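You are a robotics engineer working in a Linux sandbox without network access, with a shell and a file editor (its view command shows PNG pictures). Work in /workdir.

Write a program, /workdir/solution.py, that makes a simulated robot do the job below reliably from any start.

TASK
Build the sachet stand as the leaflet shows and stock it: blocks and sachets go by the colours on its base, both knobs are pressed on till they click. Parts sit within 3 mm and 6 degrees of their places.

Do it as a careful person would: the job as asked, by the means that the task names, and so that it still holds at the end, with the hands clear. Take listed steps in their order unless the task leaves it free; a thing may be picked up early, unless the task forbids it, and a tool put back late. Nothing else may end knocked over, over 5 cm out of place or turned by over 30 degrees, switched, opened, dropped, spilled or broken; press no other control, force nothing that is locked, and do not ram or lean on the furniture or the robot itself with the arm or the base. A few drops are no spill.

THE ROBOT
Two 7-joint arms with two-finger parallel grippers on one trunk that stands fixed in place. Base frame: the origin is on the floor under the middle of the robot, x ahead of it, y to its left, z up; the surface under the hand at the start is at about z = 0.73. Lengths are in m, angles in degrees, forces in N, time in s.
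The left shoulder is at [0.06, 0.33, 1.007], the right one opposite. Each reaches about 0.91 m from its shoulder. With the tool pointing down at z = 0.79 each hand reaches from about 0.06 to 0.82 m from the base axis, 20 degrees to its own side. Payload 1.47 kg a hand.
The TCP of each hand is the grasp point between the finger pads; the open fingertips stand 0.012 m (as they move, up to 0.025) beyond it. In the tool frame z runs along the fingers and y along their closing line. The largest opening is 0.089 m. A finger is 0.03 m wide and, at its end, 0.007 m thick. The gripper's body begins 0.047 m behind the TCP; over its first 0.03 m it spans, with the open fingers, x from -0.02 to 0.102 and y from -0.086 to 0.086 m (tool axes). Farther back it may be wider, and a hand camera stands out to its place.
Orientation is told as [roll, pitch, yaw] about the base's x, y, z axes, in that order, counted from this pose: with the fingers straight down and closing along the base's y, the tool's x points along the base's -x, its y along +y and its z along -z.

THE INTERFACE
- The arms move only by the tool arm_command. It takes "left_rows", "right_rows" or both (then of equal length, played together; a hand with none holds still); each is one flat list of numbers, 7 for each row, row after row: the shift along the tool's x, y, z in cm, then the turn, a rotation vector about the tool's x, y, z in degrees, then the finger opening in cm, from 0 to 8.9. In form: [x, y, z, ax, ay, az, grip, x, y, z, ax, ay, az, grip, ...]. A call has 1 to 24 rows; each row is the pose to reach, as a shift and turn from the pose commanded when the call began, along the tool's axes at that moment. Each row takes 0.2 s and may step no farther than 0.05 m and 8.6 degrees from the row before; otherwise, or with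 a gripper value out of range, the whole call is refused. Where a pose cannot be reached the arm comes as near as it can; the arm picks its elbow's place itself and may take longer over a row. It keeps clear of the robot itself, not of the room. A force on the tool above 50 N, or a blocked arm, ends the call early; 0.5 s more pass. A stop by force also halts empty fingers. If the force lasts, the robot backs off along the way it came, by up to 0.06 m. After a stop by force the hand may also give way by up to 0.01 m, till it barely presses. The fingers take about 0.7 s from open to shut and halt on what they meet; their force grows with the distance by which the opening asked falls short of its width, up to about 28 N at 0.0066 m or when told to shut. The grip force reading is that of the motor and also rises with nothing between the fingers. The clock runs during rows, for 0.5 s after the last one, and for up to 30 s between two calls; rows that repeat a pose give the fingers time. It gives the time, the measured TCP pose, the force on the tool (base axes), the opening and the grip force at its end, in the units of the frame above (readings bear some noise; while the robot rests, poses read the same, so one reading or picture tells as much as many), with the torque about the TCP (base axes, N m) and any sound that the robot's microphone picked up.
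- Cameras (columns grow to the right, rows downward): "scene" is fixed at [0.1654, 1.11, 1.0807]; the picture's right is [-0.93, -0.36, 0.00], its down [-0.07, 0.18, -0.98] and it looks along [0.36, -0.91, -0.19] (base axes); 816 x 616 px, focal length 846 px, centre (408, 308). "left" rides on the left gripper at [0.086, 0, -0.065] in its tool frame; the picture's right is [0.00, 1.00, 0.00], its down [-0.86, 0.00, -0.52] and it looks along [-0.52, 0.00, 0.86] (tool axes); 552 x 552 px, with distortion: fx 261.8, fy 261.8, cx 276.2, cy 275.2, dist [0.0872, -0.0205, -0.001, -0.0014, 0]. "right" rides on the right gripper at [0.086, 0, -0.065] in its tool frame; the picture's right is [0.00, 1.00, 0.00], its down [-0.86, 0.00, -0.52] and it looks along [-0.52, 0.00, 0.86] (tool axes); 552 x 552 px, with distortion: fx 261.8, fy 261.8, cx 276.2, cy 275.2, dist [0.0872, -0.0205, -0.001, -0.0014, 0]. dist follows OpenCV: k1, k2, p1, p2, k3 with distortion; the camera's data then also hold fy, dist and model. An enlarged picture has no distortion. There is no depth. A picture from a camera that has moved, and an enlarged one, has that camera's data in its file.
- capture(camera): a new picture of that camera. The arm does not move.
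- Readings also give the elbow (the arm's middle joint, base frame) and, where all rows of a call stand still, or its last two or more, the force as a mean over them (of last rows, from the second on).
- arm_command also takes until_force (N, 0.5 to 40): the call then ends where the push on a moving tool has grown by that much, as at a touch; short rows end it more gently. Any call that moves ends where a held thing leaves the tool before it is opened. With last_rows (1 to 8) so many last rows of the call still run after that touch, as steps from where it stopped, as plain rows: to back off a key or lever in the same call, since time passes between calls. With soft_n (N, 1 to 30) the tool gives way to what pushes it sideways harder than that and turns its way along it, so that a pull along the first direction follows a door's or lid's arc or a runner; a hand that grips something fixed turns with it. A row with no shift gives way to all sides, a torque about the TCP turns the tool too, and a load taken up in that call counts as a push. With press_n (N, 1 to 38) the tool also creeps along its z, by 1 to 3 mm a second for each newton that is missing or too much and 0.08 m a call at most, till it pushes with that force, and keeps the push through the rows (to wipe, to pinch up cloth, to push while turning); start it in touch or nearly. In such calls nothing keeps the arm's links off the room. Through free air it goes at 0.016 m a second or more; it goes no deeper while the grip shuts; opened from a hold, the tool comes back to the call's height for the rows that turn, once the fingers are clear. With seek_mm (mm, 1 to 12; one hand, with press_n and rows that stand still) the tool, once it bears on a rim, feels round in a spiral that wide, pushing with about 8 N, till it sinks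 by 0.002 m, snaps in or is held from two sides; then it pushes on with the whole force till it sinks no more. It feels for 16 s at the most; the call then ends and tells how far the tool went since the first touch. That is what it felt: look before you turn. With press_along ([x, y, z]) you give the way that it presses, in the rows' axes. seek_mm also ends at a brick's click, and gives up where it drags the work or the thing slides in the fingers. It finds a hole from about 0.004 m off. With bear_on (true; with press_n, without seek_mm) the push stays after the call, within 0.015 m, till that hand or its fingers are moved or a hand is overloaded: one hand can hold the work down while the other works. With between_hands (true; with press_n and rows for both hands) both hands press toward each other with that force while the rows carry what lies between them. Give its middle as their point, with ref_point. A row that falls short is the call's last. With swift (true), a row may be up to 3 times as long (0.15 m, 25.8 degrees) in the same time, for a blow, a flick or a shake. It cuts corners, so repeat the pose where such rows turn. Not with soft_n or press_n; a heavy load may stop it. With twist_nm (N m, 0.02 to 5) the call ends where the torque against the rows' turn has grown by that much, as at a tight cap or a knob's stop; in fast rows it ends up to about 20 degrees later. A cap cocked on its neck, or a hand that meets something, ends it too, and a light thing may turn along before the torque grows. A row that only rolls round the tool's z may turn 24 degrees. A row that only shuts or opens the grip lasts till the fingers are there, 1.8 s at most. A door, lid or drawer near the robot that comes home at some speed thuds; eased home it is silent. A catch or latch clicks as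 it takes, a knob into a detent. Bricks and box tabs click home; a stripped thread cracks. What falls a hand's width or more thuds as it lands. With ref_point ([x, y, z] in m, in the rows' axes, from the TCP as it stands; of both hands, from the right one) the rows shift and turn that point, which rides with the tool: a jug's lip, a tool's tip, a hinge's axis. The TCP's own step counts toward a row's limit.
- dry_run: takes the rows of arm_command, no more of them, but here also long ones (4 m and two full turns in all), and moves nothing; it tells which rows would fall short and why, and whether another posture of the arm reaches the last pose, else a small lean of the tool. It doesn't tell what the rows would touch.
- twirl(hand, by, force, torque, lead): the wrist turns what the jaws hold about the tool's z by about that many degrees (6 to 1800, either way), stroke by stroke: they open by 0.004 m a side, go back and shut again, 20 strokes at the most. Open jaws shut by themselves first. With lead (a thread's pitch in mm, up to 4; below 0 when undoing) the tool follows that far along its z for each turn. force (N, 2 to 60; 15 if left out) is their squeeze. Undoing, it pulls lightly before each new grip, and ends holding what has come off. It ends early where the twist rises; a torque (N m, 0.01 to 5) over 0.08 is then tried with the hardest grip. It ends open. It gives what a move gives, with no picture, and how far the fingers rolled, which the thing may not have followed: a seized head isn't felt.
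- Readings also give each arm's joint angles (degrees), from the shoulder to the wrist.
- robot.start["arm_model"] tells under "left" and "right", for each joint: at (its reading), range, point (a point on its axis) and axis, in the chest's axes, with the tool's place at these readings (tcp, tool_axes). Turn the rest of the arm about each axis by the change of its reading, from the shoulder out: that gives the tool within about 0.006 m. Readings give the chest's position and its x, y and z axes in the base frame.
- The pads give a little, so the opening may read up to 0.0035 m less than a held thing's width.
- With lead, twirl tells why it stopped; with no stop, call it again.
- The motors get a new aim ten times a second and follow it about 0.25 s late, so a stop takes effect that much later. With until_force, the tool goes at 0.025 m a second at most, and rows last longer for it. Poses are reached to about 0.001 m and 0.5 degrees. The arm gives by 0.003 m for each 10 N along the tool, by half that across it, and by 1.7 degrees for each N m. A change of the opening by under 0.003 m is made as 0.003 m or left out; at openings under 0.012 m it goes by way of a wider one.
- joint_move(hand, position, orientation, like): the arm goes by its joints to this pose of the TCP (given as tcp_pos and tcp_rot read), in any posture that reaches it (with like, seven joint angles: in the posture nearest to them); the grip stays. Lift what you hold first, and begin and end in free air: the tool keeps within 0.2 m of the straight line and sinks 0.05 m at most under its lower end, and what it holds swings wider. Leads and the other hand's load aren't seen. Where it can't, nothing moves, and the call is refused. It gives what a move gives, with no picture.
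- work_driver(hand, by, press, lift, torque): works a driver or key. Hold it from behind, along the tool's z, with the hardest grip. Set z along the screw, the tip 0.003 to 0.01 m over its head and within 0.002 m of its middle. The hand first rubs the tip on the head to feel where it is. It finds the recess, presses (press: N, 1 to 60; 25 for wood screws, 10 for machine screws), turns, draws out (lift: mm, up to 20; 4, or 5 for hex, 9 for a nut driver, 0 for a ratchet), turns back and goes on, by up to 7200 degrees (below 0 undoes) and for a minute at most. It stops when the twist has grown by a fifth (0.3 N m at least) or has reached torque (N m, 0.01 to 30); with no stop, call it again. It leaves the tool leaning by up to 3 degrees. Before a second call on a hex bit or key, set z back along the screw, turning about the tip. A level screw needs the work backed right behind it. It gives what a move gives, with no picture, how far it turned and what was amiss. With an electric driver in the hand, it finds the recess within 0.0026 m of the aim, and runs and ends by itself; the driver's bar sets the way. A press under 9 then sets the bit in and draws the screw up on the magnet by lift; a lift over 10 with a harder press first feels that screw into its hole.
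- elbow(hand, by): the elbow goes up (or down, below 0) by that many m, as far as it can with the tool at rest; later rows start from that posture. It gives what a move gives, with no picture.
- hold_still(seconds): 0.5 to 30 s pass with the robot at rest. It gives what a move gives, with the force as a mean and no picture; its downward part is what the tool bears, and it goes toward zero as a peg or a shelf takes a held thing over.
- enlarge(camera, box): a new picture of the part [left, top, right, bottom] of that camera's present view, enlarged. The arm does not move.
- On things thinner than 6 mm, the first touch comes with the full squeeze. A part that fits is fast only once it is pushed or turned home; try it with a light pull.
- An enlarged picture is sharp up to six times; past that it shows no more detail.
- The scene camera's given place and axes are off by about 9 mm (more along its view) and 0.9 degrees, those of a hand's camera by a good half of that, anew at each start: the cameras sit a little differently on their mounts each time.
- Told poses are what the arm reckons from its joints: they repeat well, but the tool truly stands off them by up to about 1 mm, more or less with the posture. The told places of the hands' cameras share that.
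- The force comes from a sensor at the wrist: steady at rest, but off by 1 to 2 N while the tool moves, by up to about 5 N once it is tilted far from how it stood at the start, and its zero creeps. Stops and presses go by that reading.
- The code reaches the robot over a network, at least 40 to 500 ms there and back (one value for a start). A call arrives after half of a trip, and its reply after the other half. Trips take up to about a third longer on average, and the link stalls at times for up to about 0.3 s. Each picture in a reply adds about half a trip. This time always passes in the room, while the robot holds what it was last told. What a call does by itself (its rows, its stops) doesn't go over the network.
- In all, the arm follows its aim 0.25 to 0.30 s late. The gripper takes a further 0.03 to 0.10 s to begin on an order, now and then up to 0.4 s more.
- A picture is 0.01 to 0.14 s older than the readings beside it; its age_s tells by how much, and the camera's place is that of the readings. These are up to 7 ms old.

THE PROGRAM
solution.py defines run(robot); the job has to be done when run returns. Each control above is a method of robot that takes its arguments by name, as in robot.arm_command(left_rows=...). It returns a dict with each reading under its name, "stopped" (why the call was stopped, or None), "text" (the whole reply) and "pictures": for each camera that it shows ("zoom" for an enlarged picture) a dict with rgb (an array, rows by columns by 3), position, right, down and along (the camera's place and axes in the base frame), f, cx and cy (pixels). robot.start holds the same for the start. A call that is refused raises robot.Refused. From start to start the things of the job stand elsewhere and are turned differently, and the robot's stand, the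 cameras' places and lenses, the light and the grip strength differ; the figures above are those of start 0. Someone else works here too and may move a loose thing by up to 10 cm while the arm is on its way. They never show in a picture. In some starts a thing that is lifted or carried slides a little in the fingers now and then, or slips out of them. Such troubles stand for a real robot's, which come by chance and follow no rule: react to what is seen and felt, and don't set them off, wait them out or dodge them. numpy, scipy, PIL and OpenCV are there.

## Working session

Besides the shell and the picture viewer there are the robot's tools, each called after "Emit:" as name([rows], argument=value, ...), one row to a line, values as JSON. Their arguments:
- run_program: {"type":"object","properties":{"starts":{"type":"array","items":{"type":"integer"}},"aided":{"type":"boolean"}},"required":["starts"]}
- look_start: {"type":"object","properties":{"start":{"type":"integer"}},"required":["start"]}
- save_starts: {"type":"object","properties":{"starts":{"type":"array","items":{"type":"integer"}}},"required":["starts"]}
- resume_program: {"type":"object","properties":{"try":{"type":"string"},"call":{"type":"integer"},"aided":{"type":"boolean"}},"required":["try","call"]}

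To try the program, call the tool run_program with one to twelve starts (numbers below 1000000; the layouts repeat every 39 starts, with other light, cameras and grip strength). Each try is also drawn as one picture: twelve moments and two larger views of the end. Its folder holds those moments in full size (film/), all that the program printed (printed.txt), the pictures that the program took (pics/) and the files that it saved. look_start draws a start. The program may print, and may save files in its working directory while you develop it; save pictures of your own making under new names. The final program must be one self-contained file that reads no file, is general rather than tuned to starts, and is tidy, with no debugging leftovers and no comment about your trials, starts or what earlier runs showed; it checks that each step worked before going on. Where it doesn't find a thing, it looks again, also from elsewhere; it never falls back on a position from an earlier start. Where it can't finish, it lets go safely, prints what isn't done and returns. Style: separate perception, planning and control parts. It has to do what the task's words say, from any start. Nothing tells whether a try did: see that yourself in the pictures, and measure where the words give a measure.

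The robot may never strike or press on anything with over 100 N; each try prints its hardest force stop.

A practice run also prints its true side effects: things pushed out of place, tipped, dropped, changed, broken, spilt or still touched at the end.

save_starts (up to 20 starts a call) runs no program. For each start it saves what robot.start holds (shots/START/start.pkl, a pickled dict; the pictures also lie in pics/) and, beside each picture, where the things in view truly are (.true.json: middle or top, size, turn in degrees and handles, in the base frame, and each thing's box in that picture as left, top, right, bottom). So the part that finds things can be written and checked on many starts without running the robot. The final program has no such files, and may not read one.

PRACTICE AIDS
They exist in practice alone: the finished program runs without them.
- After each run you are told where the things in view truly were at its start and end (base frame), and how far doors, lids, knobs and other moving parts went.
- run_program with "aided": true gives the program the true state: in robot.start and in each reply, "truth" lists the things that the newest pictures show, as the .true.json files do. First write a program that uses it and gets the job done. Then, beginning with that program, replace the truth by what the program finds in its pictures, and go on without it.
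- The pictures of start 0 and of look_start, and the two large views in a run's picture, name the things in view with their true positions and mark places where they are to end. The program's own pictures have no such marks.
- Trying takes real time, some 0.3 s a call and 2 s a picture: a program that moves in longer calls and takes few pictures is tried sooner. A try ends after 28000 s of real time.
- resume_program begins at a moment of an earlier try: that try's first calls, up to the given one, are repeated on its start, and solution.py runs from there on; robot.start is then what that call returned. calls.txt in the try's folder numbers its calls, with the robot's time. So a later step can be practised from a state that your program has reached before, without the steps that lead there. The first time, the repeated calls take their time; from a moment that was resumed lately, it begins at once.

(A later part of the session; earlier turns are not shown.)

```bash
cd /workdir && ls -la . src dev runs | head -100 && wc -l src/*
```

```text
.:
total 72
drwxr-xr-x  9 agent agent  4096 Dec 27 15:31 .
drwxr-xr-x 22 root  root   4096 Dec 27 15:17 ..
drwxr-xr-x  2 agent agent  4096 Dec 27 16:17 dev
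drwxr-xr-x  2 agent agent  4096 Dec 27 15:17 pics
drwxr-xr-x 15 agent agent  4096 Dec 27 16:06 runs
drwxr-xr-x 41 agent agent  4096 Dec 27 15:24 shots
-rw-r--r--  1 agent agent   584 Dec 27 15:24 show.py
-rw-r--r--  1 agent agent  1255 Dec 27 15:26 show2.py
-rw-r--r--  1 agent agent 24896 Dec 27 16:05 solution.py
drwxr-xr-x  2 agent agent  4096 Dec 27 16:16 src
drwxr-xr-x  3 agent agent  4096 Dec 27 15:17 start0
drwxr-xr-x  2 agent agent  4096 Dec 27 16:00 tmp

dev:
total 108
drwxr-xr-x 2 agent agent 4096 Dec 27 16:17 .
drwxr-xr-x 9 agent agent 4096 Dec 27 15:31 ..
-rw-r--r-- 1 agent agent 1983 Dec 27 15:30 ba.py
-rw-r--r-- 1 agent agent  424 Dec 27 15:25 e1.py
-rw-r--r-- 1 agent agent  797 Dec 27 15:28 e2.py
-rw-r--r-- 1 agent agent 1410 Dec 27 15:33 e3.py
-rw-r--r-- 1 agent agent 1063 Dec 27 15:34 e4.py
-rw-r--r-- 1 agent agent 2146 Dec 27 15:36 e5.py
-rw-r--r-- 1 agent agent 1944 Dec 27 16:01 e6.py
-rw-r--r-- 1 agent agent  425 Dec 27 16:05 e7.py
-rw-r--r-- 1 agent agent 2926 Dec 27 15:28 explib.py
-rwxr-xr-x 1 agent agent  243 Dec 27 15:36 mk.sh
-rw-r--r-- 1 agent agent  702 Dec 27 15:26 mont.py
-rw-r--r-- 1 agent agent 1032 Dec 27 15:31 ortho0.py
-rw-r--r-- 1 agent agent 1488 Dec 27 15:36 rec.py
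-rw-r--r-- 1 agent agent 1839 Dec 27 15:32 t1.py
-rw-r--r-- 1 agent agent  998 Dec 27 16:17 t10.py
-rw-r--r-- 1 agent agent  380 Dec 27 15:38 t2.py
-rw-r--r-- 1 agent agent 1839 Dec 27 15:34 t3.py
-rw-r--r-- 1 agent agent 1116 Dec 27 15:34 t4.py
-rw-r--r-- 1 agent agent  446 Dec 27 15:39 t5.py
-rw-r--r-- 1 agent agent 4569 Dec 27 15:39 t6.py
-rw-r--r-- 1 agent agent 2062 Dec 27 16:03 t7.py
-rw-r--r-- 1 agent agent 1301 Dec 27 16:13 t8.py
-rw-r--r-- 1 agent agent 2647 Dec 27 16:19 t9.py
-rw-r--r-- 1 agent agent 3924 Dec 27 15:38 tools.py

runs:
total 60
drwxr-xr-x 15 agent agent 4096 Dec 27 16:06 .
drwxr-xr-x  9 agent agent 4096 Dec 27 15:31 ..
drwxr-xr-x  4 agent agent 4096 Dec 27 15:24 003_start0
drwxr-xr-x  4 agent agent 4096 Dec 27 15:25 004_start0
drwxr-xr-x  4 agent agent 4096 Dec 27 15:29 005_start0
drwxr-xr-x  4 agent agent 4096 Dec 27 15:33 006_start0
drwxr-xr-x  4 agent agent 4096 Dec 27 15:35 007_start0
drwxr-xr-x  4 agent agent 4096 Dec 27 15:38 008_start0
drwxr-xr-x  4 agent agent 4096 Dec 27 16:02 009_start0
drwxr-xr-x  4 agent agent 4096 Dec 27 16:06 010_start1
drwxr-xr-x  4 agent agent 4096 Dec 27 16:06 010_start10
drwxr-xr-x  4 agent agent 4096 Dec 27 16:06 010_start13
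drwxr-xr-x  4 agent agent 4096 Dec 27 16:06 010_start2
drwxr-xr-x  4 agent agent 4096 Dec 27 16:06 010_start5
drwxr-xr-x  4 agent agent 4096 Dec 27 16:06 010_start8

src:
total 76
drwxr-xr-x 2 agent agent  4096 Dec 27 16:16 .
drwxr-xr-x 9 agent agent  4096 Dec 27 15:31 ..
-rw-r--r-- 1 agent agent   244 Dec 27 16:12 00_head.py
-rw-r--r-- 1 agent agent  6157 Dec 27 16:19 10_geometry.py
-rw-r--r-- 1 agent agent  6251 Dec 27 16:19 20_kit.py
-rw-r--r-- 1 agent agent 12432 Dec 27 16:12 30_edges.py
-rw-r--r-- 1 agent agent  6363 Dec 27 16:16 40_finding.py
-rw-r--r-- 1 agent agent  5507 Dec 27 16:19 50_kinematics.py
-rw-r--r-- 1 agent agent 10383 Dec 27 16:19 55_planning.py
-rw-r--r-- 1 agent agent  3698 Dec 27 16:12 70_control.py
   10 src/00_head.py
  170 src/10_geometry.py
  124 src/20_kit.py
  256 src/30_edges.py
  123 src/40_finding.py
  114 src/50_kinematics.py
  223 src/55_planning.py
   93 src/70_control.py
 1113 total
```

```bash
cd /workdir && cat src/00_head* src/10_geometry* src/20_kit*
```

```text
"""Build the sachet stand as its leaflet shows, and stock it."""

import functools
import itertools

import cv2
import numpy as np
from scipy import fft, ndimage
from scipy.spatial import ConvexHull
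from scipy.spatial.transform import Rotation
# ----------------------------------------------------------------------------
# Geometry.  Lengths are in millimetres, angles in degrees, poses are 4x4.
# ----------------------------------------------------------------------------

UP = np.array([0.0, 0.0, 1.0])


def pose(xyz=(0, 0, 0), yaw=0.0, pitch=0.0, roll=0.0):
    T = np.eye(4)
    T[:3, :3] = Rotation.from_euler("xyz", [roll, pitch, yaw], degrees=True).as_matrix()
    T[:3, 3] = xyz
    return T


def shift(x=0.0, y=0.0, z=0.0):
    T = np.eye(4)
    T[:3, 3] = x, y, z
    return T


def twist(v):
    """The pose made of a shift v[:3] and a rotation vector v[3:]."""
    T = shift(*v[:3])
    T[:3, :3] = cv2.Rodrigues(np.radians(np.asarray(v[3:], float)))[0]
    return T


def untwist(T):
    return np.r_[T[:3, 3], Rotation.from_matrix(T[:3, :3]).as_rotvec(degrees=True)]


def inv(T):
    out = np.eye(4)
    out[:3, :3] = T[:3, :3].T
    out[:3, 3] = -T[:3, :3].T @ T[:3, 3]
    return out


def apply(T, points):
    return np.asarray(points, float) @ T[:3, :3].T + T[:3, 3]


def gap(A, B):
    """Distance and angle between two poses."""
    v = untwist(inv(A) @ B)
    return np.linalg.norm(v[:3]), np.linalg.norm(v[3:])


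def blend(A, B, s):
    return A @ twist(s * untwist(inv(A) @ B))


def raised(T, height):
    return shift(z=height) @ T


def heading(T):
    return np.degrees(np.arctan2(T[1, 0], T[0, 0]))


def lean(T):
    return np.degrees(np.arccos(np.clip(T[2, 2], -1, 1)))


def wrap(angle, period=360.0):
    return (angle + period / 2) % period - period / 2


def unit(v):
    v = np.asarray(v, float)
    return v / np.maximum(np.linalg.norm(v, axis=-1, keepdims=True), 1e-12)


def box(x0, x1, y0, y1, z0, z1):
    return np.array(list(itertools.product((x0, x1), (y0, y1), (z0, z1))), float)


def loop(corners):
    corners = np.asarray(corners, float)
    return list(zip(corners, np.roll(corners, -1, axis=0)))


def rectangle(x, y, half_x, half_y, z):
    return np.array([(x + a * half_x, y + b * half_y, z) for a, b in ((1, 1), (-1, 1), (-1, -1), (1, -1))])


def circle(x, y, radius, z, n=20):
    a = np.arange(n) * 2 * np.pi / n
    return np.c_[x + radius * np.cos(a), y + radius * np.sin(a), np.full(n, z)]


def frustum_edges(top, bottom):
    return loop(top) + loop(bottom) + list(zip(top, bottom))


def sample(edges, step):
    """Evenly spaced points on the edges, and the edges' directions there."""
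    points, tangents = [np.zeros((0, 3))], [np.zeros((0, 3))]
    for a, b in edges:
        n = max(1, int(round(np.linalg.norm(b - a) / step)))
        points.append(a + (np.arange(n)[:, None] + 0.5) / n * (b - a))
        tangents.append(np.tile(unit(b - a), (n, 1)))
    return np.vstack(points), np.vstack(tangents)


def creases(hull):
    for k, (corners, beside) in enumerate(zip(hull.simplices, hull.neighbors)):
        for j in range(3):
            if beside[j] > k and hull.equations[k, :3] @ hull.equations[beside[j], :3] < 0.9999:
                yield hull.points[corners[j - 1]], hull.points[corners[j - 2]]


class Shape:
    """A rigid part: convex solids, which hide and collide, and edges, which show in pictures."""

    def __init__(self, solids, edges=(), step=3.0):
        hulls = [ConvexHull(np.asarray(s, float)) for s in solids]
        faces = [np.unique(h.equations.round(6), axis=0) for h in hulls]
        most = max(len(f) for f in faces)
        self.planes = np.array([f[np.arange(most) % len(f)] for f in faces])
        self.corners = np.vstack([h.points[h.vertices] for h in hulls])
        self.low, self.high = self.corners.min(0), self.corners.max(0)
        self.middle, self.radius = (self.low + self.high) / 2, np.linalg.norm(self.high - self.low) / 2
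        self.wire = np.vstack([self.corners, sample([e for h in hulls for e in creases(h)], 5.0)[0]])
        self.points, self.tangents = sample(edges, step)

    def outline(self, eye):
        """Edge points and their directions as seen from eye (all in the part's frame)."""
        return self.points, self.tangents

    def heights(self, points):
        return (points @ self.planes[..., :3].reshape(-1, 3).T).reshape(-1, *self.planes.shape[:2]) + self.planes[..., 3]

    def distance(self, points):
        """How far points lie outside the part (at least); negative inside."""
        return self.heights(points).max(2).min(1)

    def nearest(self, points, limit):
        """The least of these distances, or limit if that is less."""
        near = ((points > self.low - limit) & (points < self.high + limit)).all(1)
        return min(limit, self.distance(points[near]).min()) if near.any() else limit

    def hides(self, points, eye, margin):
        """Which points the part, grown by margin, hides from eye."""
        off_line = np.linalg.norm(np.cross(unit(points - eye), self.middle - eye), axis=1)
        hidden = off_line < self.radius + 2 * abs(margin)
        a = self.heights(points[hidden]) - margin
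        slope = self.heights(eye[None]) - margin - a
        t = -a / np.where(np.abs(slope) < 1e-9, 1e-9, slope)
        enter = np.where(slope <= -1e-9, t, 0.0).max(2).clip(0, None)
        leave = np.where(slope > -1e-9, t, 1.0).min(2).clip(None, 1)
        hidden[hidden] = (leave > enter).any(1)
        return hidden


class Turned(Shape):
    """A cylinder with a bevelled top; where its sides show depends on the eye."""

    def __init__(self, radius, shoulder, crown, height):
        rings = [(radius, 0), (radius, shoulder), (crown, height)]
        super().__init__([np.vstack([circle(0, 0, r, z, 24) for r, z in rings])],
                         loop(circle(0, 0, radius, 0, 48)) + loop(circle(0, 0, crown, height, 48)))
        self.girth, self.levels = radius, np.linspace(1, shoulder - 1, 12)

    def outline(self, eye):
        towards = np.arctan2(eye[1], eye[0])
        aside = np.arccos(self.girth / max(np.hypot(*eye[:2]), self.girth))
        sides = [(self.girth * np.cos(a), self.girth * np.sin(a), z)
                 for a in (towards - aside, towards + aside) for z in self.levels]
        return np.vstack([self.points, sides]), np.vstack([self.tangents, np.tile(UP, (len(sides), 1))])
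# ----------------------------------------------------------------------------
# The kit and the gripper.  Each part's frame lies in the middle of its foot, x along it, z up.
# ----------------------------------------------------------------------------

TABLE = 730.0
FULLY_OPEN = 88.8
CAMERA = pose((86, 0, -65), yaw=90, roll=-31.13)

# Logarithms of red and of blue against green, and of the brightness against the table's.
TINTS = {"red": (0.95, -0.03, -0.5), "green": (-0.62, -0.57, -0.3), "blue": (-0.35, 0.53, -0.4),
         "walnut": (0.22, -0.18, -0.75), "oak": (0.13, -0.28, -0.1), "grey": (-0.04, 0.05, -0.7),
         "black": (-0.02, 0.04, -1.2), "paper": (-0.02, 0.0, 0.0)}
COLOURS = ("red", "green", "blue")


def slab(half_x, half_y, height, openings=(), step=3.0):
    """A cuboid with rectangular openings (x, y, half_x, half_y) in its top."""
    edges = frustum_edges(rectangle(0, 0, half_x, half_y, height), rectangle(0, 0, half_x, half_y, 0))
    edges += [edge for opening in openings for edge in loop(rectangle(*opening, height))]
    return Shape([box(-half_x, half_x, -half_y, half_y, 0, height)], edges, step)


def plate(thickness, half_outline, pieces, step=2.5):
    """A symmetric upright plate, from the right half of its outline and convex pieces that fill it."""
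    def face(corners, side):
        return np.array([(x, side * thickness / 2, z) for x, z in corners], float)

    outline = mirrored(half_outline)
    return Shape([np.vstack([face(p, 1), face(p, -1)]) for p in pieces],
                 frustum_edges(face(outline, 1), face(outline, -1)), step)


def mirrored(half):
    return [*half, *((-x, z) for x, z in half[::-1])]


def both_sides(piece):
    return [piece, [(-x, z) for x, z in piece]]


def sachet_shape():
    def sheet(half_x, z0, z1):
        return np.array([(half_x, 0, z0), (half_x, 0, z1), (-half_x, 0, z1), (-half_x, 0, z0)])

    pillow = np.vstack([sheet(32.5, 0, 82), box(-18, 18, -3.2, 3.2, 18, 64)])
    return Shape([pillow], loop(sheet(32.5, 0, 82)), 2.0)


def board_shape():
    half = [(28.4, 0), (30, 2.5), (30, 10), (55, 10), (55, 58.5), (53.5, 60), (47, 60), (45.5, 57),
            (45.5, 30), (38.5, 30), (38.5, 57), (18, 135), (7, 135), (7, 159.5), (5.3, 162)]
    return plate(6, half, [mirrored([*half[:2], (30, 20)]), mirrored([(55, 10), (55, 30)]),
                           mirrored([(38.5, 10), *half[10:12]]), mirrored([(7, 100), *half[13:]]),
                           *both_sides([*half[3:8], (45.5, 10)])])


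def rail_shape():
    half = [(99.8, 0), (101.5, 2.5), (101.5, 20), (108.5, 20), (108.5, 2.5), (110.2, 0), (125, 0), (125, 36), (121, 40)]
    return plate(6, half, [mirrored([*half[:2], (101.5, 40)]), mirrored([(125, 20), *half[7:]]),
                           *both_sides([*half[4:8], (108.5, 36)])])


def sign_shape():
    half = [(43.5, 0), (45, 3), (45, 43), (41, 47)]
    return plate(4, half, [mirrored(half)], 2.0)


class Kind:
    """A sort of part.

    grips:  for each axis that the fingers may close along, how far aside and how deep they may bite
    entry:  how far above its seat the part first meets the stand
    play:   how closely it has to be lined up there, along and across
    """

    def __init__(self, name, shape, tint=None, grips=(), entry=0.0, play=(0.5, 0.5), turns=(0, 180)):
        self.name, self.shape, self.tint = name, shape, tint
        self.grips, self.entry, self.play, self.turns = grips, entry, np.array(play), turns


POCKETS = (-66, 0, 66)
POCKET_FLOOR = 11.0
ALONG, ACROSS = (1.0, 0.0, 0.0), (0.0, 1.0, 0.0)

BASE = Kind("base", slab(125, 56, 16, [(x, 0, 26.75, 37.75) for x in POCKETS]
                         + [(x, 0, 3.4, 30.4) for x in (-105, 105)]), "walnut")
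PLATE_RACK = Kind("rack of boards", slab(132.3, 72, 15, step=4), "grey")
SACHET_RACK = Kind("rack of sachets", slab(102.5, 37, 30, [(34.2 * (k - 2.5), 0, 7.5, 34) for k in range(6)]), "grey")
BLOCK = Kind("block", slab(37, 26, 36, [(0, y, 34, 7.4) for y in (-13.5, 13.5)], 2.0),
             grips=[(ACROSS, (0, 10, 20), (14, 20, 26)), (ALONG, (0, 10), (14, 20, 26))], entry=5, play=(0.4, 0.4))
SACHET = Kind("sachet", sachet_shape(), grips=[(ACROSS, (0, 12, 24), (18, 26))], entry=32, play=(0.7, 1.2))
BOARD = Kind("end board", board_shape(), "oak", [(ACROSS, (0, 12, 24, 36), (30, 40, 52))], 10, (0.8, 0.25))
RAIL = Kind("side rail", rail_shape(), "oak", [(ACROSS, (0, 33), (9, 14)), (ACROSS, range(72, 128, 4), (16, 24, 32))], 50, (0.6, 0.6))
BAR = Kind("top bar", slab(125, 15, 12, [(0, 0, 45.5, 2.45), (-105, 0, 3.55, 7.7), (105, 0, 3.55, 7.7)], 2.0), "oak",
           [(ACROSS, (0, 16, 32), (10.5, 8.5))], 27, (0.25, 0.7))
KNOB = Kind("knob", Turned(13, 17, 11, 21), "walnut",
            [((np.cos(a), np.sin(a), 0.0), (0, 4, 8, 11), (11, 14, 17)) for a in np.radians(range(0, 180, 30))],
            15, (0.7, 0.7), range(0, 360, 30))
SIGN = Kind("sign", sign_shape(), "black", [(ACROSS, (0, 12, 24), (18, 26))], 7, (0.8, 0.25))

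PLATE_SLOTS = [(SIGN, shift(0, -57, 5)), (BOARD, shift(-68, -19, 5)), (BOARD, shift(68, -19, 5)),
               (RAIL, shift(0, 19, 5)), (RAIL, shift(0, 57, 5))]
SACHET_SLOTS = [pose((34.2 * (k - 2.5), 0, 4), 90) for k in range(6)]


def fingertip(opening):
    """How far the fingertips stand beyond the TCP."""
    return np.sqrt(55 ** 2 - (opening / 2 - 8) ** 2) - 30


@functools.lru_cache(maxsize=None)
def gripper_shape(opening, pads=True, camera=True):
    h, t = opening / 2, fingertip(opening)
    elbow_y, elbow_z = np.interp(opening, (0, 50, 89), (53, 72, 86)), np.interp(opening, (0, 50, 89), (-42, -54, -70))
    link = [(h + 3, t - 46), (h + 14, t - 37), (h + 18, t - 43), (elbow_y, elbow_z + 4), (50, -85), (30, -50)]
    solids = [box(-32, 32, -52, 52, -130, -44), box(-48, 48, -50, 50, -290, -130), box(-62, -30, -20, 20, -122, -78)]
    for side in (1, -1):
        solids.append(np.array([(x, side * y, z) for y, z in link for x in (-13, 13)]))
        solids.append(box(-8.5, 8.5, side * (h + 7), side * (h + 13), t - 40, t - 10))
        if pads:
            solids.append(box(-15.3, 15.3, side * h, side * (h + 7), t - 45, t))
    if camera:
        solids.append(np.vstack([box(68, 106, -17, 17, -92, -47), box(30, 35, -8, 8, -130, -115)]))
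    return Shape(solids)
```

```bash
cd /workdir && cat src/30_edges* src/40_finding*
```

```text
# ----------------------------------------------------------------------------
# Perception, part 1: cameras, and fitting the parts' edges to pictures.
# ----------------------------------------------------------------------------

FIXED = (0,) * 6


class Frame:
    """A pose within its parent.  A fit may move it from its prior by about its spread."""

    def __init__(self, T=None, parent=None, spread=FIXED):
        self.T, self.parent = np.eye(4) if T is None else T.copy(), parent
        self.loosen(spread)

    def loosen(self, spread):
        self.prior, self.spread = self.T.copy(), np.array(spread, float)
        self.error = self.spread.copy()

    @property
    def world(self):
        return self.T if self.parent is None else self.parent.world @ self.T

    @property
    def chain(self):
        return [self] + ([] if self.parent is None else self.parent.chain)

    def attach(self, parent, world=None):
        world = self.world if world is None else world
        self.T, self.parent = world.copy() if parent is None else inv(parent.world) @ world, parent


class Body(Frame):
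    """A shape at a pose.  A fit seeks its edges, unless it only stands in the way."""

    def __init__(self, shape, T, parent=None):
        super().__init__(T, parent)
        self.shape, self.sought = shape, False
        self.seen = self.matched = 0

    @property
    def support(self):
        return self.matched / max(self.seen, 1)

    @property
    def corners(self):
        return apply(self.world, self.shape.corners)

    @property
    def middle(self):
        return apply(self.world, self.shape.middle)


class View:
    """A picture and its camera: the told place, corrected for the mount and for the arm's own error."""

    def __init__(self, picture, mount, screens=(), play=FIXED):
        self.rgb = np.ascontiguousarray(picture["rgb"])
        self.size = np.array(self.rgb.shape[1::-1])
        self.focal = np.array([picture["f"], picture.get("fy", picture["f"])], float)
        self.centre = np.array([picture["cx"], picture["cy"]]) - 0.5
        self.dist = np.asarray(picture.get("dist", np.zeros(5)), float)
        self.told = shift(*(1000 * np.asarray(picture["position"])))
        axes = np.array([picture["right"], picture["down"], picture["along"]]).T
        self.told[:3, :3] = Rotation.from_matrix(axes).as_matrix()
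        self.mount, self.play, self.screens = mount, Frame(spread=play), list(screens)
        self.tone = cv2.GaussianBlur(np.log(self.rgb.astype(np.float32) + 14), (0, 0), 0.8)
        self.grain = 1.5 * float(np.median(np.abs(np.diff(self.tone, axis=1)).mean(2))) + 0.001

    @property
    def T(self):
        return self.told @ self.mount.T @ self.play.T

    def pixels(self, local):
        """Pixels of points given in the camera's frame; far outside the picture where they are out of sight."""
        n = local[..., :2] / np.maximum(local[..., 2:], 1.0)
        r2 = (n ** 2).sum(-1, keepdims=True)
        k1, k2, p1, p2, k3 = self.dist
        skew = 2 * n * (n @ [p2, p1])[..., None] + r2 * [p2, p1]
        bent = n * (1 + r2 * (k1 + r2 * (k2 + r2 * k3))) + skew
        return np.where(r2 < 3.5, bent, n * 10) * self.focal + self.centre

    def project(self, points):
        return self.pixels(apply(inv(self.T), points))

    def rays(self, pixels):
        K = np.array([[self.focal[0], 0, self.centre[0]], [0, self.focal[1], self.centre[1]], [0, 0, 1]])
        n = cv2.undistortPoints(np.asarray(pixels, float).reshape(-1, 1, 2), K, self.dist)[:, 0]
        return np.c_[n, np.ones(len(n))] @ self.T[:3, :3].T

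    def on_level(self, pixels, z):
        rays, eye = self.rays(pixels), self.T[:3, 3]
        return eye + rays * ((z - eye[2]) / rays[:, 2:])

    def inside(self, pixels, border=2):
        return ((pixels > border) & (pixels < self.size - 1 - border)).all(-1)

    def shows(self, points, bodies=()):
        """Which points are in the picture, hidden neither by the grippers nor by the bodies."""
        shown = self.inside(self.project(points))
        eye = self.T[:3, 3]
        for other in [*bodies, *self.screens]:
            back = inv(other.world)
            margin = -0.25 if other.sought else 1.0
            shown[shown] = ~other.shape.hides(apply(back, points[shown]), apply(back, eye), margin)
        return shown


def lookup(image, pixels):
    """Interpolated values of the image at an (a, b, 2) array of pixels."""
    return cv2.remap(image, pixels.astype(np.float32), None, cv2.INTER_LINEAR, borderMode=cv2.BORDER_REPLICATE)


class Trace:
    """The edge points of one body in one view, and the steps of tone found across them."""

    def __init__(self, view, body, points, tangents, reach):
        self.view, self.body = view, body
        relative = inv(view.T) @ body.world
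        local = apply(relative, points)
        pixels = view.pixels(local)
        along = view.pixels(apply(relative, points + 0.5 * tangents)) - pixels
        zoom = view.focal[0] / np.maximum(local[:, 2], 1.0)
        keep = np.linalg.norm(along, axis=1) > 0.12 * zoom
        self.points, self.origin, self.zoom = points[keep], pixels[keep], zoom[keep]
        self.count = len(self.points)
        if not self.count:
            return
        along = unit(along[keep])
        self.normals = np.c_[-along[:, 1], along[:, 0]]
        self.half = int(np.clip(reach * np.median(self.zoom), 3, 80)) + 3
        across = np.arange(-self.half - 1, self.half + 2)
        lines = self.origin[:, None] + across[:, None] * self.normals[:, None]
        tone = np.mean([lookup(view.tone, lines + s * along[:, None]) for s in (-3, -1.5, 0, 1.5, 3)], axis=0)
        slope = np.sqrt((((tone[:, 2:] - tone[:, :-2]) / 2) ** 2).mean(2)) * view.inside(lines[:, 1:-1], 1)
        left, middle, right = slope[:, :-2], slope[:, 1:-1], slope[:, 2:]
        peak = np.where((middle > left) & (middle >= right), middle, 0)
        best = np.argsort(-peak, axis=1)[:, :8]
        left, middle, right, peak = (np.take_along_axis(a, best, 1) for a in (left, middle, right, peak))
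        self.steps = best + 1 - self.half + (right - left) / np.maximum(4 * middle - 2 * left - 2 * right, 1e-9)
        near = ndimage.maximum_filter1d(slope, 9, axis=1)[:, 1:-1]
        contrast = (peak / np.maximum(np.take_along_axis(near, best, 1), 1e-9)) ** 0.7
        excess = np.clip(peak - 1.2 * view.grain, 0, None)
        self.strength = contrast * excess / (excess + 2.0 * view.grain + 0.004)

    def offsets(self):
        """Where the edge points now fall along their search lines, and how that changes with each frame."""
        view, camera = self.view, self.view.T
        local = apply(inv(camera) @ self.body.world, self.points)
        pixels = view.pixels(local)
        g = np.stack([((view.pixels(local + 0.01 * e) - pixels) * self.normals).sum(1) / 0.01
                      for e in np.eye(3)], axis=1)
        slopes = dict.fromkeys((view.mount, view.play), -np.c_[g, np.radians(np.cross(local, g))])
        for frame in self.body.chain:
            back = inv(frame.world) @ camera
            own = g @ back[:3, :3].T
            slopes[frame] = np.c_[own, np.radians(np.cross(apply(back, local), own))]
        return ((pixels - self.origin) * self.normals).sum(1), slopes

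    def match(self, offsets, width):
        """The way from each point to its most likely step of tone, in pixels, and the trust in that."""
        ways = self.steps - offsets[:, None]
        trust = self.strength * np.exp(-0.5 * (ways / self.width(width)[:, None]) ** 2)
        best = trust.argmax(1)[:, None]
        return np.take_along_axis(ways, best, 1)[:, 0], np.take_along_axis(trust, best, 1)[:, 0]

    def width(self, millimetres):
        return np.hypot(millimetres * self.zoom, 0.6)

    def scores(self, moves, width):
        """How well the edges would fit if the points were moved by each row of moves (pixels)."""
        line = np.arange(-2 * self.half, 2 * self.half + 1) / 2
        table = (self.strength[:, :, None] * np.exp(
            -0.5 * ((self.steps[:, :, None] - line) / self.width(width)[:, None, None]) ** 2)).max(1)
        table[:, [0, -1]] = 0
        index = np.clip(np.rint(2 * moves + 2 * self.half).astype(np.int32), 0, len(line) - 1)
        return table[np.arange(self.count), index].sum(1)


def trace_all(views, bodies, reach, carrier=None):
    """The traces of the sought bodies, or only of those that move with carrier."""
    sought = [b for b in bodies if b.sought and (carrier is None or carrier in b.chain)]
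    traces = []
    for view in views if sought else ():
        outlines = [b.shape.outline(apply(inv(b.world), view.T[:3, 3])) for b in sought]
        shown = view.shows(np.vstack([apply(b.world, o[0]) for b, o in zip(sought, outlines)]), bodies)
        parts = np.split(shown, np.cumsum([len(o[0]) for o in outlines])[:-1])
        traces += [Trace(view, b, o[0][keep], o[1][keep], reach)
                   for b, o, keep in zip(sought, outlines, parts) if keep.any()]
    return [t for t in traces if t.count]


def hunt(views, bodies, frame, spans, rounds=3, draws=2500):
    """Search widely for the frame's pose, within spans (shifts and turns about its own axes)."""
    spans = np.array(spans, float)
    back = inv(frame.world)
    radius = max(np.linalg.norm(apply(back, b.corners), axis=1).mean() for b in bodies if frame in b.chain)
    size = max(spans[:3].max(), np.radians(spans[3:].max()) * radius)
    traces = trace_all(views, bodies, 1.6 * size, frame)
    if not traces:
        return
    slopes = [t.offsets()[1][frame] for t in traces]
    random = np.random.default_rng(0)
    leaders, scale = np.zeros((1, 6)), 1.0
    for _ in range(rounds):
        tries = leaders[random.integers(len(leaders), size=draws)] + scale * spans * random.uniform(-1, 1, (draws, 6))
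        tries = np.vstack([leaders, tries.clip(-spans, spans)])
        width = max(0.15 * scale * size, 0.25)
        score = sum(t.scores(tries @ s.T, width) for t, s in zip(traces, slopes))
        score = score * (1 - 0.01 * ((tries / np.maximum(spans, 1e-9)) ** 2).sum(1))
        leaders = tries[np.argsort(-score)[:draws // 150]]
        scale *= 0.35
    frame.T = frame.T @ twist(leaders[0])


def refine(views, bodies, widths=(0.8, 0.4, 0.2)):
    """Adjust all loose frames together, so that the bodies' edges lie on the pictures' steps of tone."""
    frames = [*(f for b in bodies if b.sought for f in b.chain), *(v.mount for v in views), *(v.play for v in views)]
    frames = [f for f in dict.fromkeys(frames) if f.spread.any()]
    columns = {f: 6 * k + np.arange(6) for k, f in enumerate(frames)}
    stiffness = np.concatenate([1 / np.maximum(f.spread, 1e-4) ** 2 for f in frames] + [np.zeros(0)])
    for width in widths:
        traces = trace_all(views, bodies, 3 * width)
        for _ in range(3 if frames else 0):
            H = np.diag(stiffness)
            g = -stiffness * np.concatenate([untwist(inv(f.prior) @ f.T) for f in frames])
            for trace in traces:
                offsets, slopes = trace.offsets()
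                ways, trust = trace.match(offsets, width)
                loose = [f for f in slopes if f in columns]
                if loose:
                    J, index = np.hstack([slopes[f] for f in loose]), np.concatenate([columns[f] for f in loose])
                    weighted = J.T * (trust / (2 * trace.width(width)) ** 2)
                    H[np.ix_(index, index)] += weighted @ J
                    g[index] += weighted @ ways
            covariance = np.linalg.inv(H)
            for frame in frames:
                frame.T = frame.T @ twist((covariance @ g)[columns[frame]])
                frame.error = np.sqrt(np.diag(covariance)[columns[frame]])
    for body in bodies:
        body.seen = body.matched = 0
    for trace in traces:
        trace.body.seen += trace.count
        trace.body.matched += int((trace.match(trace.offsets()[0], 0.3)[1] > 0.2).sum())


def prepare(bodies, spreads, sought=()):
    """Set up a fit: the frames in spreads are loose, and what rides on them or is in sought shows its edges."""
    for frame in dict.fromkeys([*spreads, *(f for b in bodies for f in b.chain)]):
        frame.loosen(spreads.get(frame, FIXED))
    for body in bodies:
        body.sought = body in sought or any(f in spreads for f in body.chain)


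def undo(frames):
    for frame in frames:
        frame.T = frame.prior.copy()
# ----------------------------------------------------------------------------
# Perception, part 2: finding parts on the table, and telling their colours.
# ----------------------------------------------------------------------------

CELL = 2.0
GRID = np.stack(np.meshgrid(np.arange(260, 1020, CELL), np.arange(-560, 560, CELL), indexing="ij"), axis=-1)


class Thing(Body):
    """A part of the kit, where it is believed to be."""

    def __init__(self, kind, T, parent=None, colour=None):
        super().__init__(kind.shape, T, parent)
        self.kind, self.colour = kind, colour

    def __str__(self):
        return f"{self.colour} {self.kind.name}" if self.colour else self.kind.name


def tint_of(tone, table=0.0):
    return np.stack([tone[..., 0] - tone[..., 1], tone[..., 2] - tone[..., 1], tone[..., 1] - table], axis=-1)


def likeness(tint, name):
    """How much the tints look like the named one, from 0 to 1."""
    leeway = (0.35, 0.3, 1.5) if name in COLOURS else (0.14, 0.14, 0.5)
    return np.exp(-0.5 * (((tint - TINTS[name]) / leeway) ** 2).sum(-1))


def colour_at(views, points, bodies):
    """The kit colour that most of the visible points show, or None."""
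    votes = np.zeros(len(COLOURS))
    for view in views:
        shown = points[view.shows(points, bodies)]
        if len(shown):
            tint = tint_of(lookup(view.tone, view.project(shown)[None])[0])[:, :2]
            keys = np.array([TINTS[c][:2] for c in COLOURS])
            votes += ((unit(tint) @ unit(keys).T > 0.9) & (tint @ unit(keys).T > 0.35)).sum(0)
    return COLOURS[votes.argmax()] if votes.max() >= 5 and votes.max() > 0.7 * votes.sum() else None


class Layer:
    """A picture laid flat on one level above the table, with the directions of its edges."""

    def __init__(self, view, height):
        points = np.dstack([GRID, np.full(GRID.shape[:2], TABLE + height)])
        coarse = points[::4, ::4]
        shown = view.shows(coarse.reshape(-1, 3)).reshape(coarse.shape[:2])
        self.shown = ndimage.binary_erosion(shown).repeat(4, 0).repeat(4, 1)
        tone = lookup(view.tone, view.project(points))
        wood = self.shown & (tone[..., 1] - tone[..., 2] > 0.15) & (tone[..., 0] > tone[..., 1] - 0.05)
        self.tint = tint_of(tone, np.median(tone[wood, 1]) if wood.any() else 4.7)
        on_table = ndimage.uniform_filter(wood.astype(float), 90) > 0.15 * ndimage.uniform_filter(self.shown * 1.0, 90)
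        self.shown &= on_table | (height == 0)
        slope = np.gradient(tone, axis=0) + 1j * np.gradient(tone, axis=1)
        doubled = (slope ** 2).mean(2)
        size = np.abs(doubled) + 1e-9
        self.edges = (doubled / size * np.sqrt(size) / (np.sqrt(size) + 0.04) * self.shown).astype(np.complex64)

    def fit(self, points, tangents, yaws):
        """For each cell, how well the edges fit there at the best of the yaws, and that yaw."""
        size = [fft.next_fast_len(n + 70) for n in self.edges.shape]
        spectrum = fft.fft2(ndimage.gaussian_filter(self.edges, 0.7), size)
        lengthwise = np.abs(tangents[:, 0]) > np.abs(tangents[:, 1])
        weights = 1 / np.sqrt(np.where(lengthwise, lengthwise.sum(), (~lengthwise).sum()))
        weights /= weights.sum()
        best, which = np.full(self.edges.shape, -1.0), np.zeros(self.edges.shape)
        for yaw in yaws:
            turn = np.exp(1j * np.radians(yaw))
            at, way = (points @ [1, 1j, 0]) * turn / CELL, (tangents @ [1, 1j, 0]) * turn
            template = np.zeros(size, np.complex64)
            np.add.at(template, (np.rint(at.real).astype(int), np.rint(at.imag).astype(int)), -weights * way ** 2)
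            score = fft.ifft2(spectrum * fft.fft2(template).conj()).real[:best.shape[0], :best.shape[1]]
            which[score > best] = yaw
            best = np.maximum(best, score)
        return best, which


def sightings(view, kind, rest, tints, count=3):
    """The likeliest poses of a part that lies on the table like rest, as (score, pose, tint)."""
    top = apply(rest, kind.shape.corners)[:, 2].max()
    points, tangents = kind.shape.outline(apply(inv(rest), 1e4 * UP))
    points, tangents = apply(rest, points), tangents @ rest[:3, :3].T
    level = (np.abs(tangents[:, 2]) < 0.2) & (points[:, 2] > top - 1)
    points, tangents = points[level], tangents[level]
    reach = np.linalg.norm(points[:, :2], axis=1).max()
    period = 180 if lean(rest) < 1 else 360
    yaws = [0] if kind is KNOB and lean(rest) < 1 else np.arange(0, period, np.degrees(5 / reach))
    layer = Layer(view, top)
    fit, yaw = layer.fit(points, tangents, yaws)
    found = []
    for tint in tints:
        paint = ndimage.gaussian_filter(likeness(layer.tint, tint), np.ptp(points[:, :2], axis=0).min() / CELL / 4)
        score = fit * (0.15 + paint)
        for _ in range(count):
            cell = np.unravel_index(score.argmax(), score.shape)
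            found.append((score[cell], pose((*GRID[cell], TABLE), yaw[cell]) @ rest, tint))
            score[np.linalg.norm(GRID - GRID[cell], axis=-1) < 15] = 0
    return found


def find_leaflet(views, base):
    """The room that the leaning leaflet behind the base takes up, or None if it does not show."""
    paper = np.zeros(GRID.shape[:2], bool)
    for view in views:
        layer = Layer(view, 0)
        paper |= layer.shown & (likeness(layer.tint, "paper") > 0.45) & (layer.tint[..., 2] > -0.12 - layer.tint[..., 1])
    paper &= GRID[..., 0] > base.T[0, 3] + 60
    labels, count = ndimage.label(ndimage.binary_opening(paper, np.ones((3, 3))))
    sizes = ndimage.sum(paper, labels, range(1, count + 1))
    patch = np.isin(labels, 1 + np.flatnonzero(sizes > 600)) & (np.abs(GRID[..., 1] - base.T[1, 3]) < 380)
    columns = np.flatnonzero(patch.any(0))
    if len(columns) < 30:
        return None
    x, y = GRID[patch.argmax(0)[columns], columns].T
    slopes = np.radians(np.arange(-25, 25.1, 1))
    ahead = x * np.cos(slopes)[:, None] + y * np.sin(slopes)[:, None]
    foot = np.percentile(ahead, 8, axis=1)
    best = (np.abs(ahead - foot[:, None]) < 4).sum(1).argmax()
    T = pose((0, 0, TABLE), np.degrees(slopes[best])) @ shift(foot[best])
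    side = apply(inv(T), np.c_[x, y, x])[:, 1]
    wedge = [(a, b, z) for a, z in ((0, 0), (0, 6), (165, 260), (260, 260), (260, 0)) for b in (side.min() - 15, side.max() + 15)]
    return Body(Shape([wedge]), T)
```

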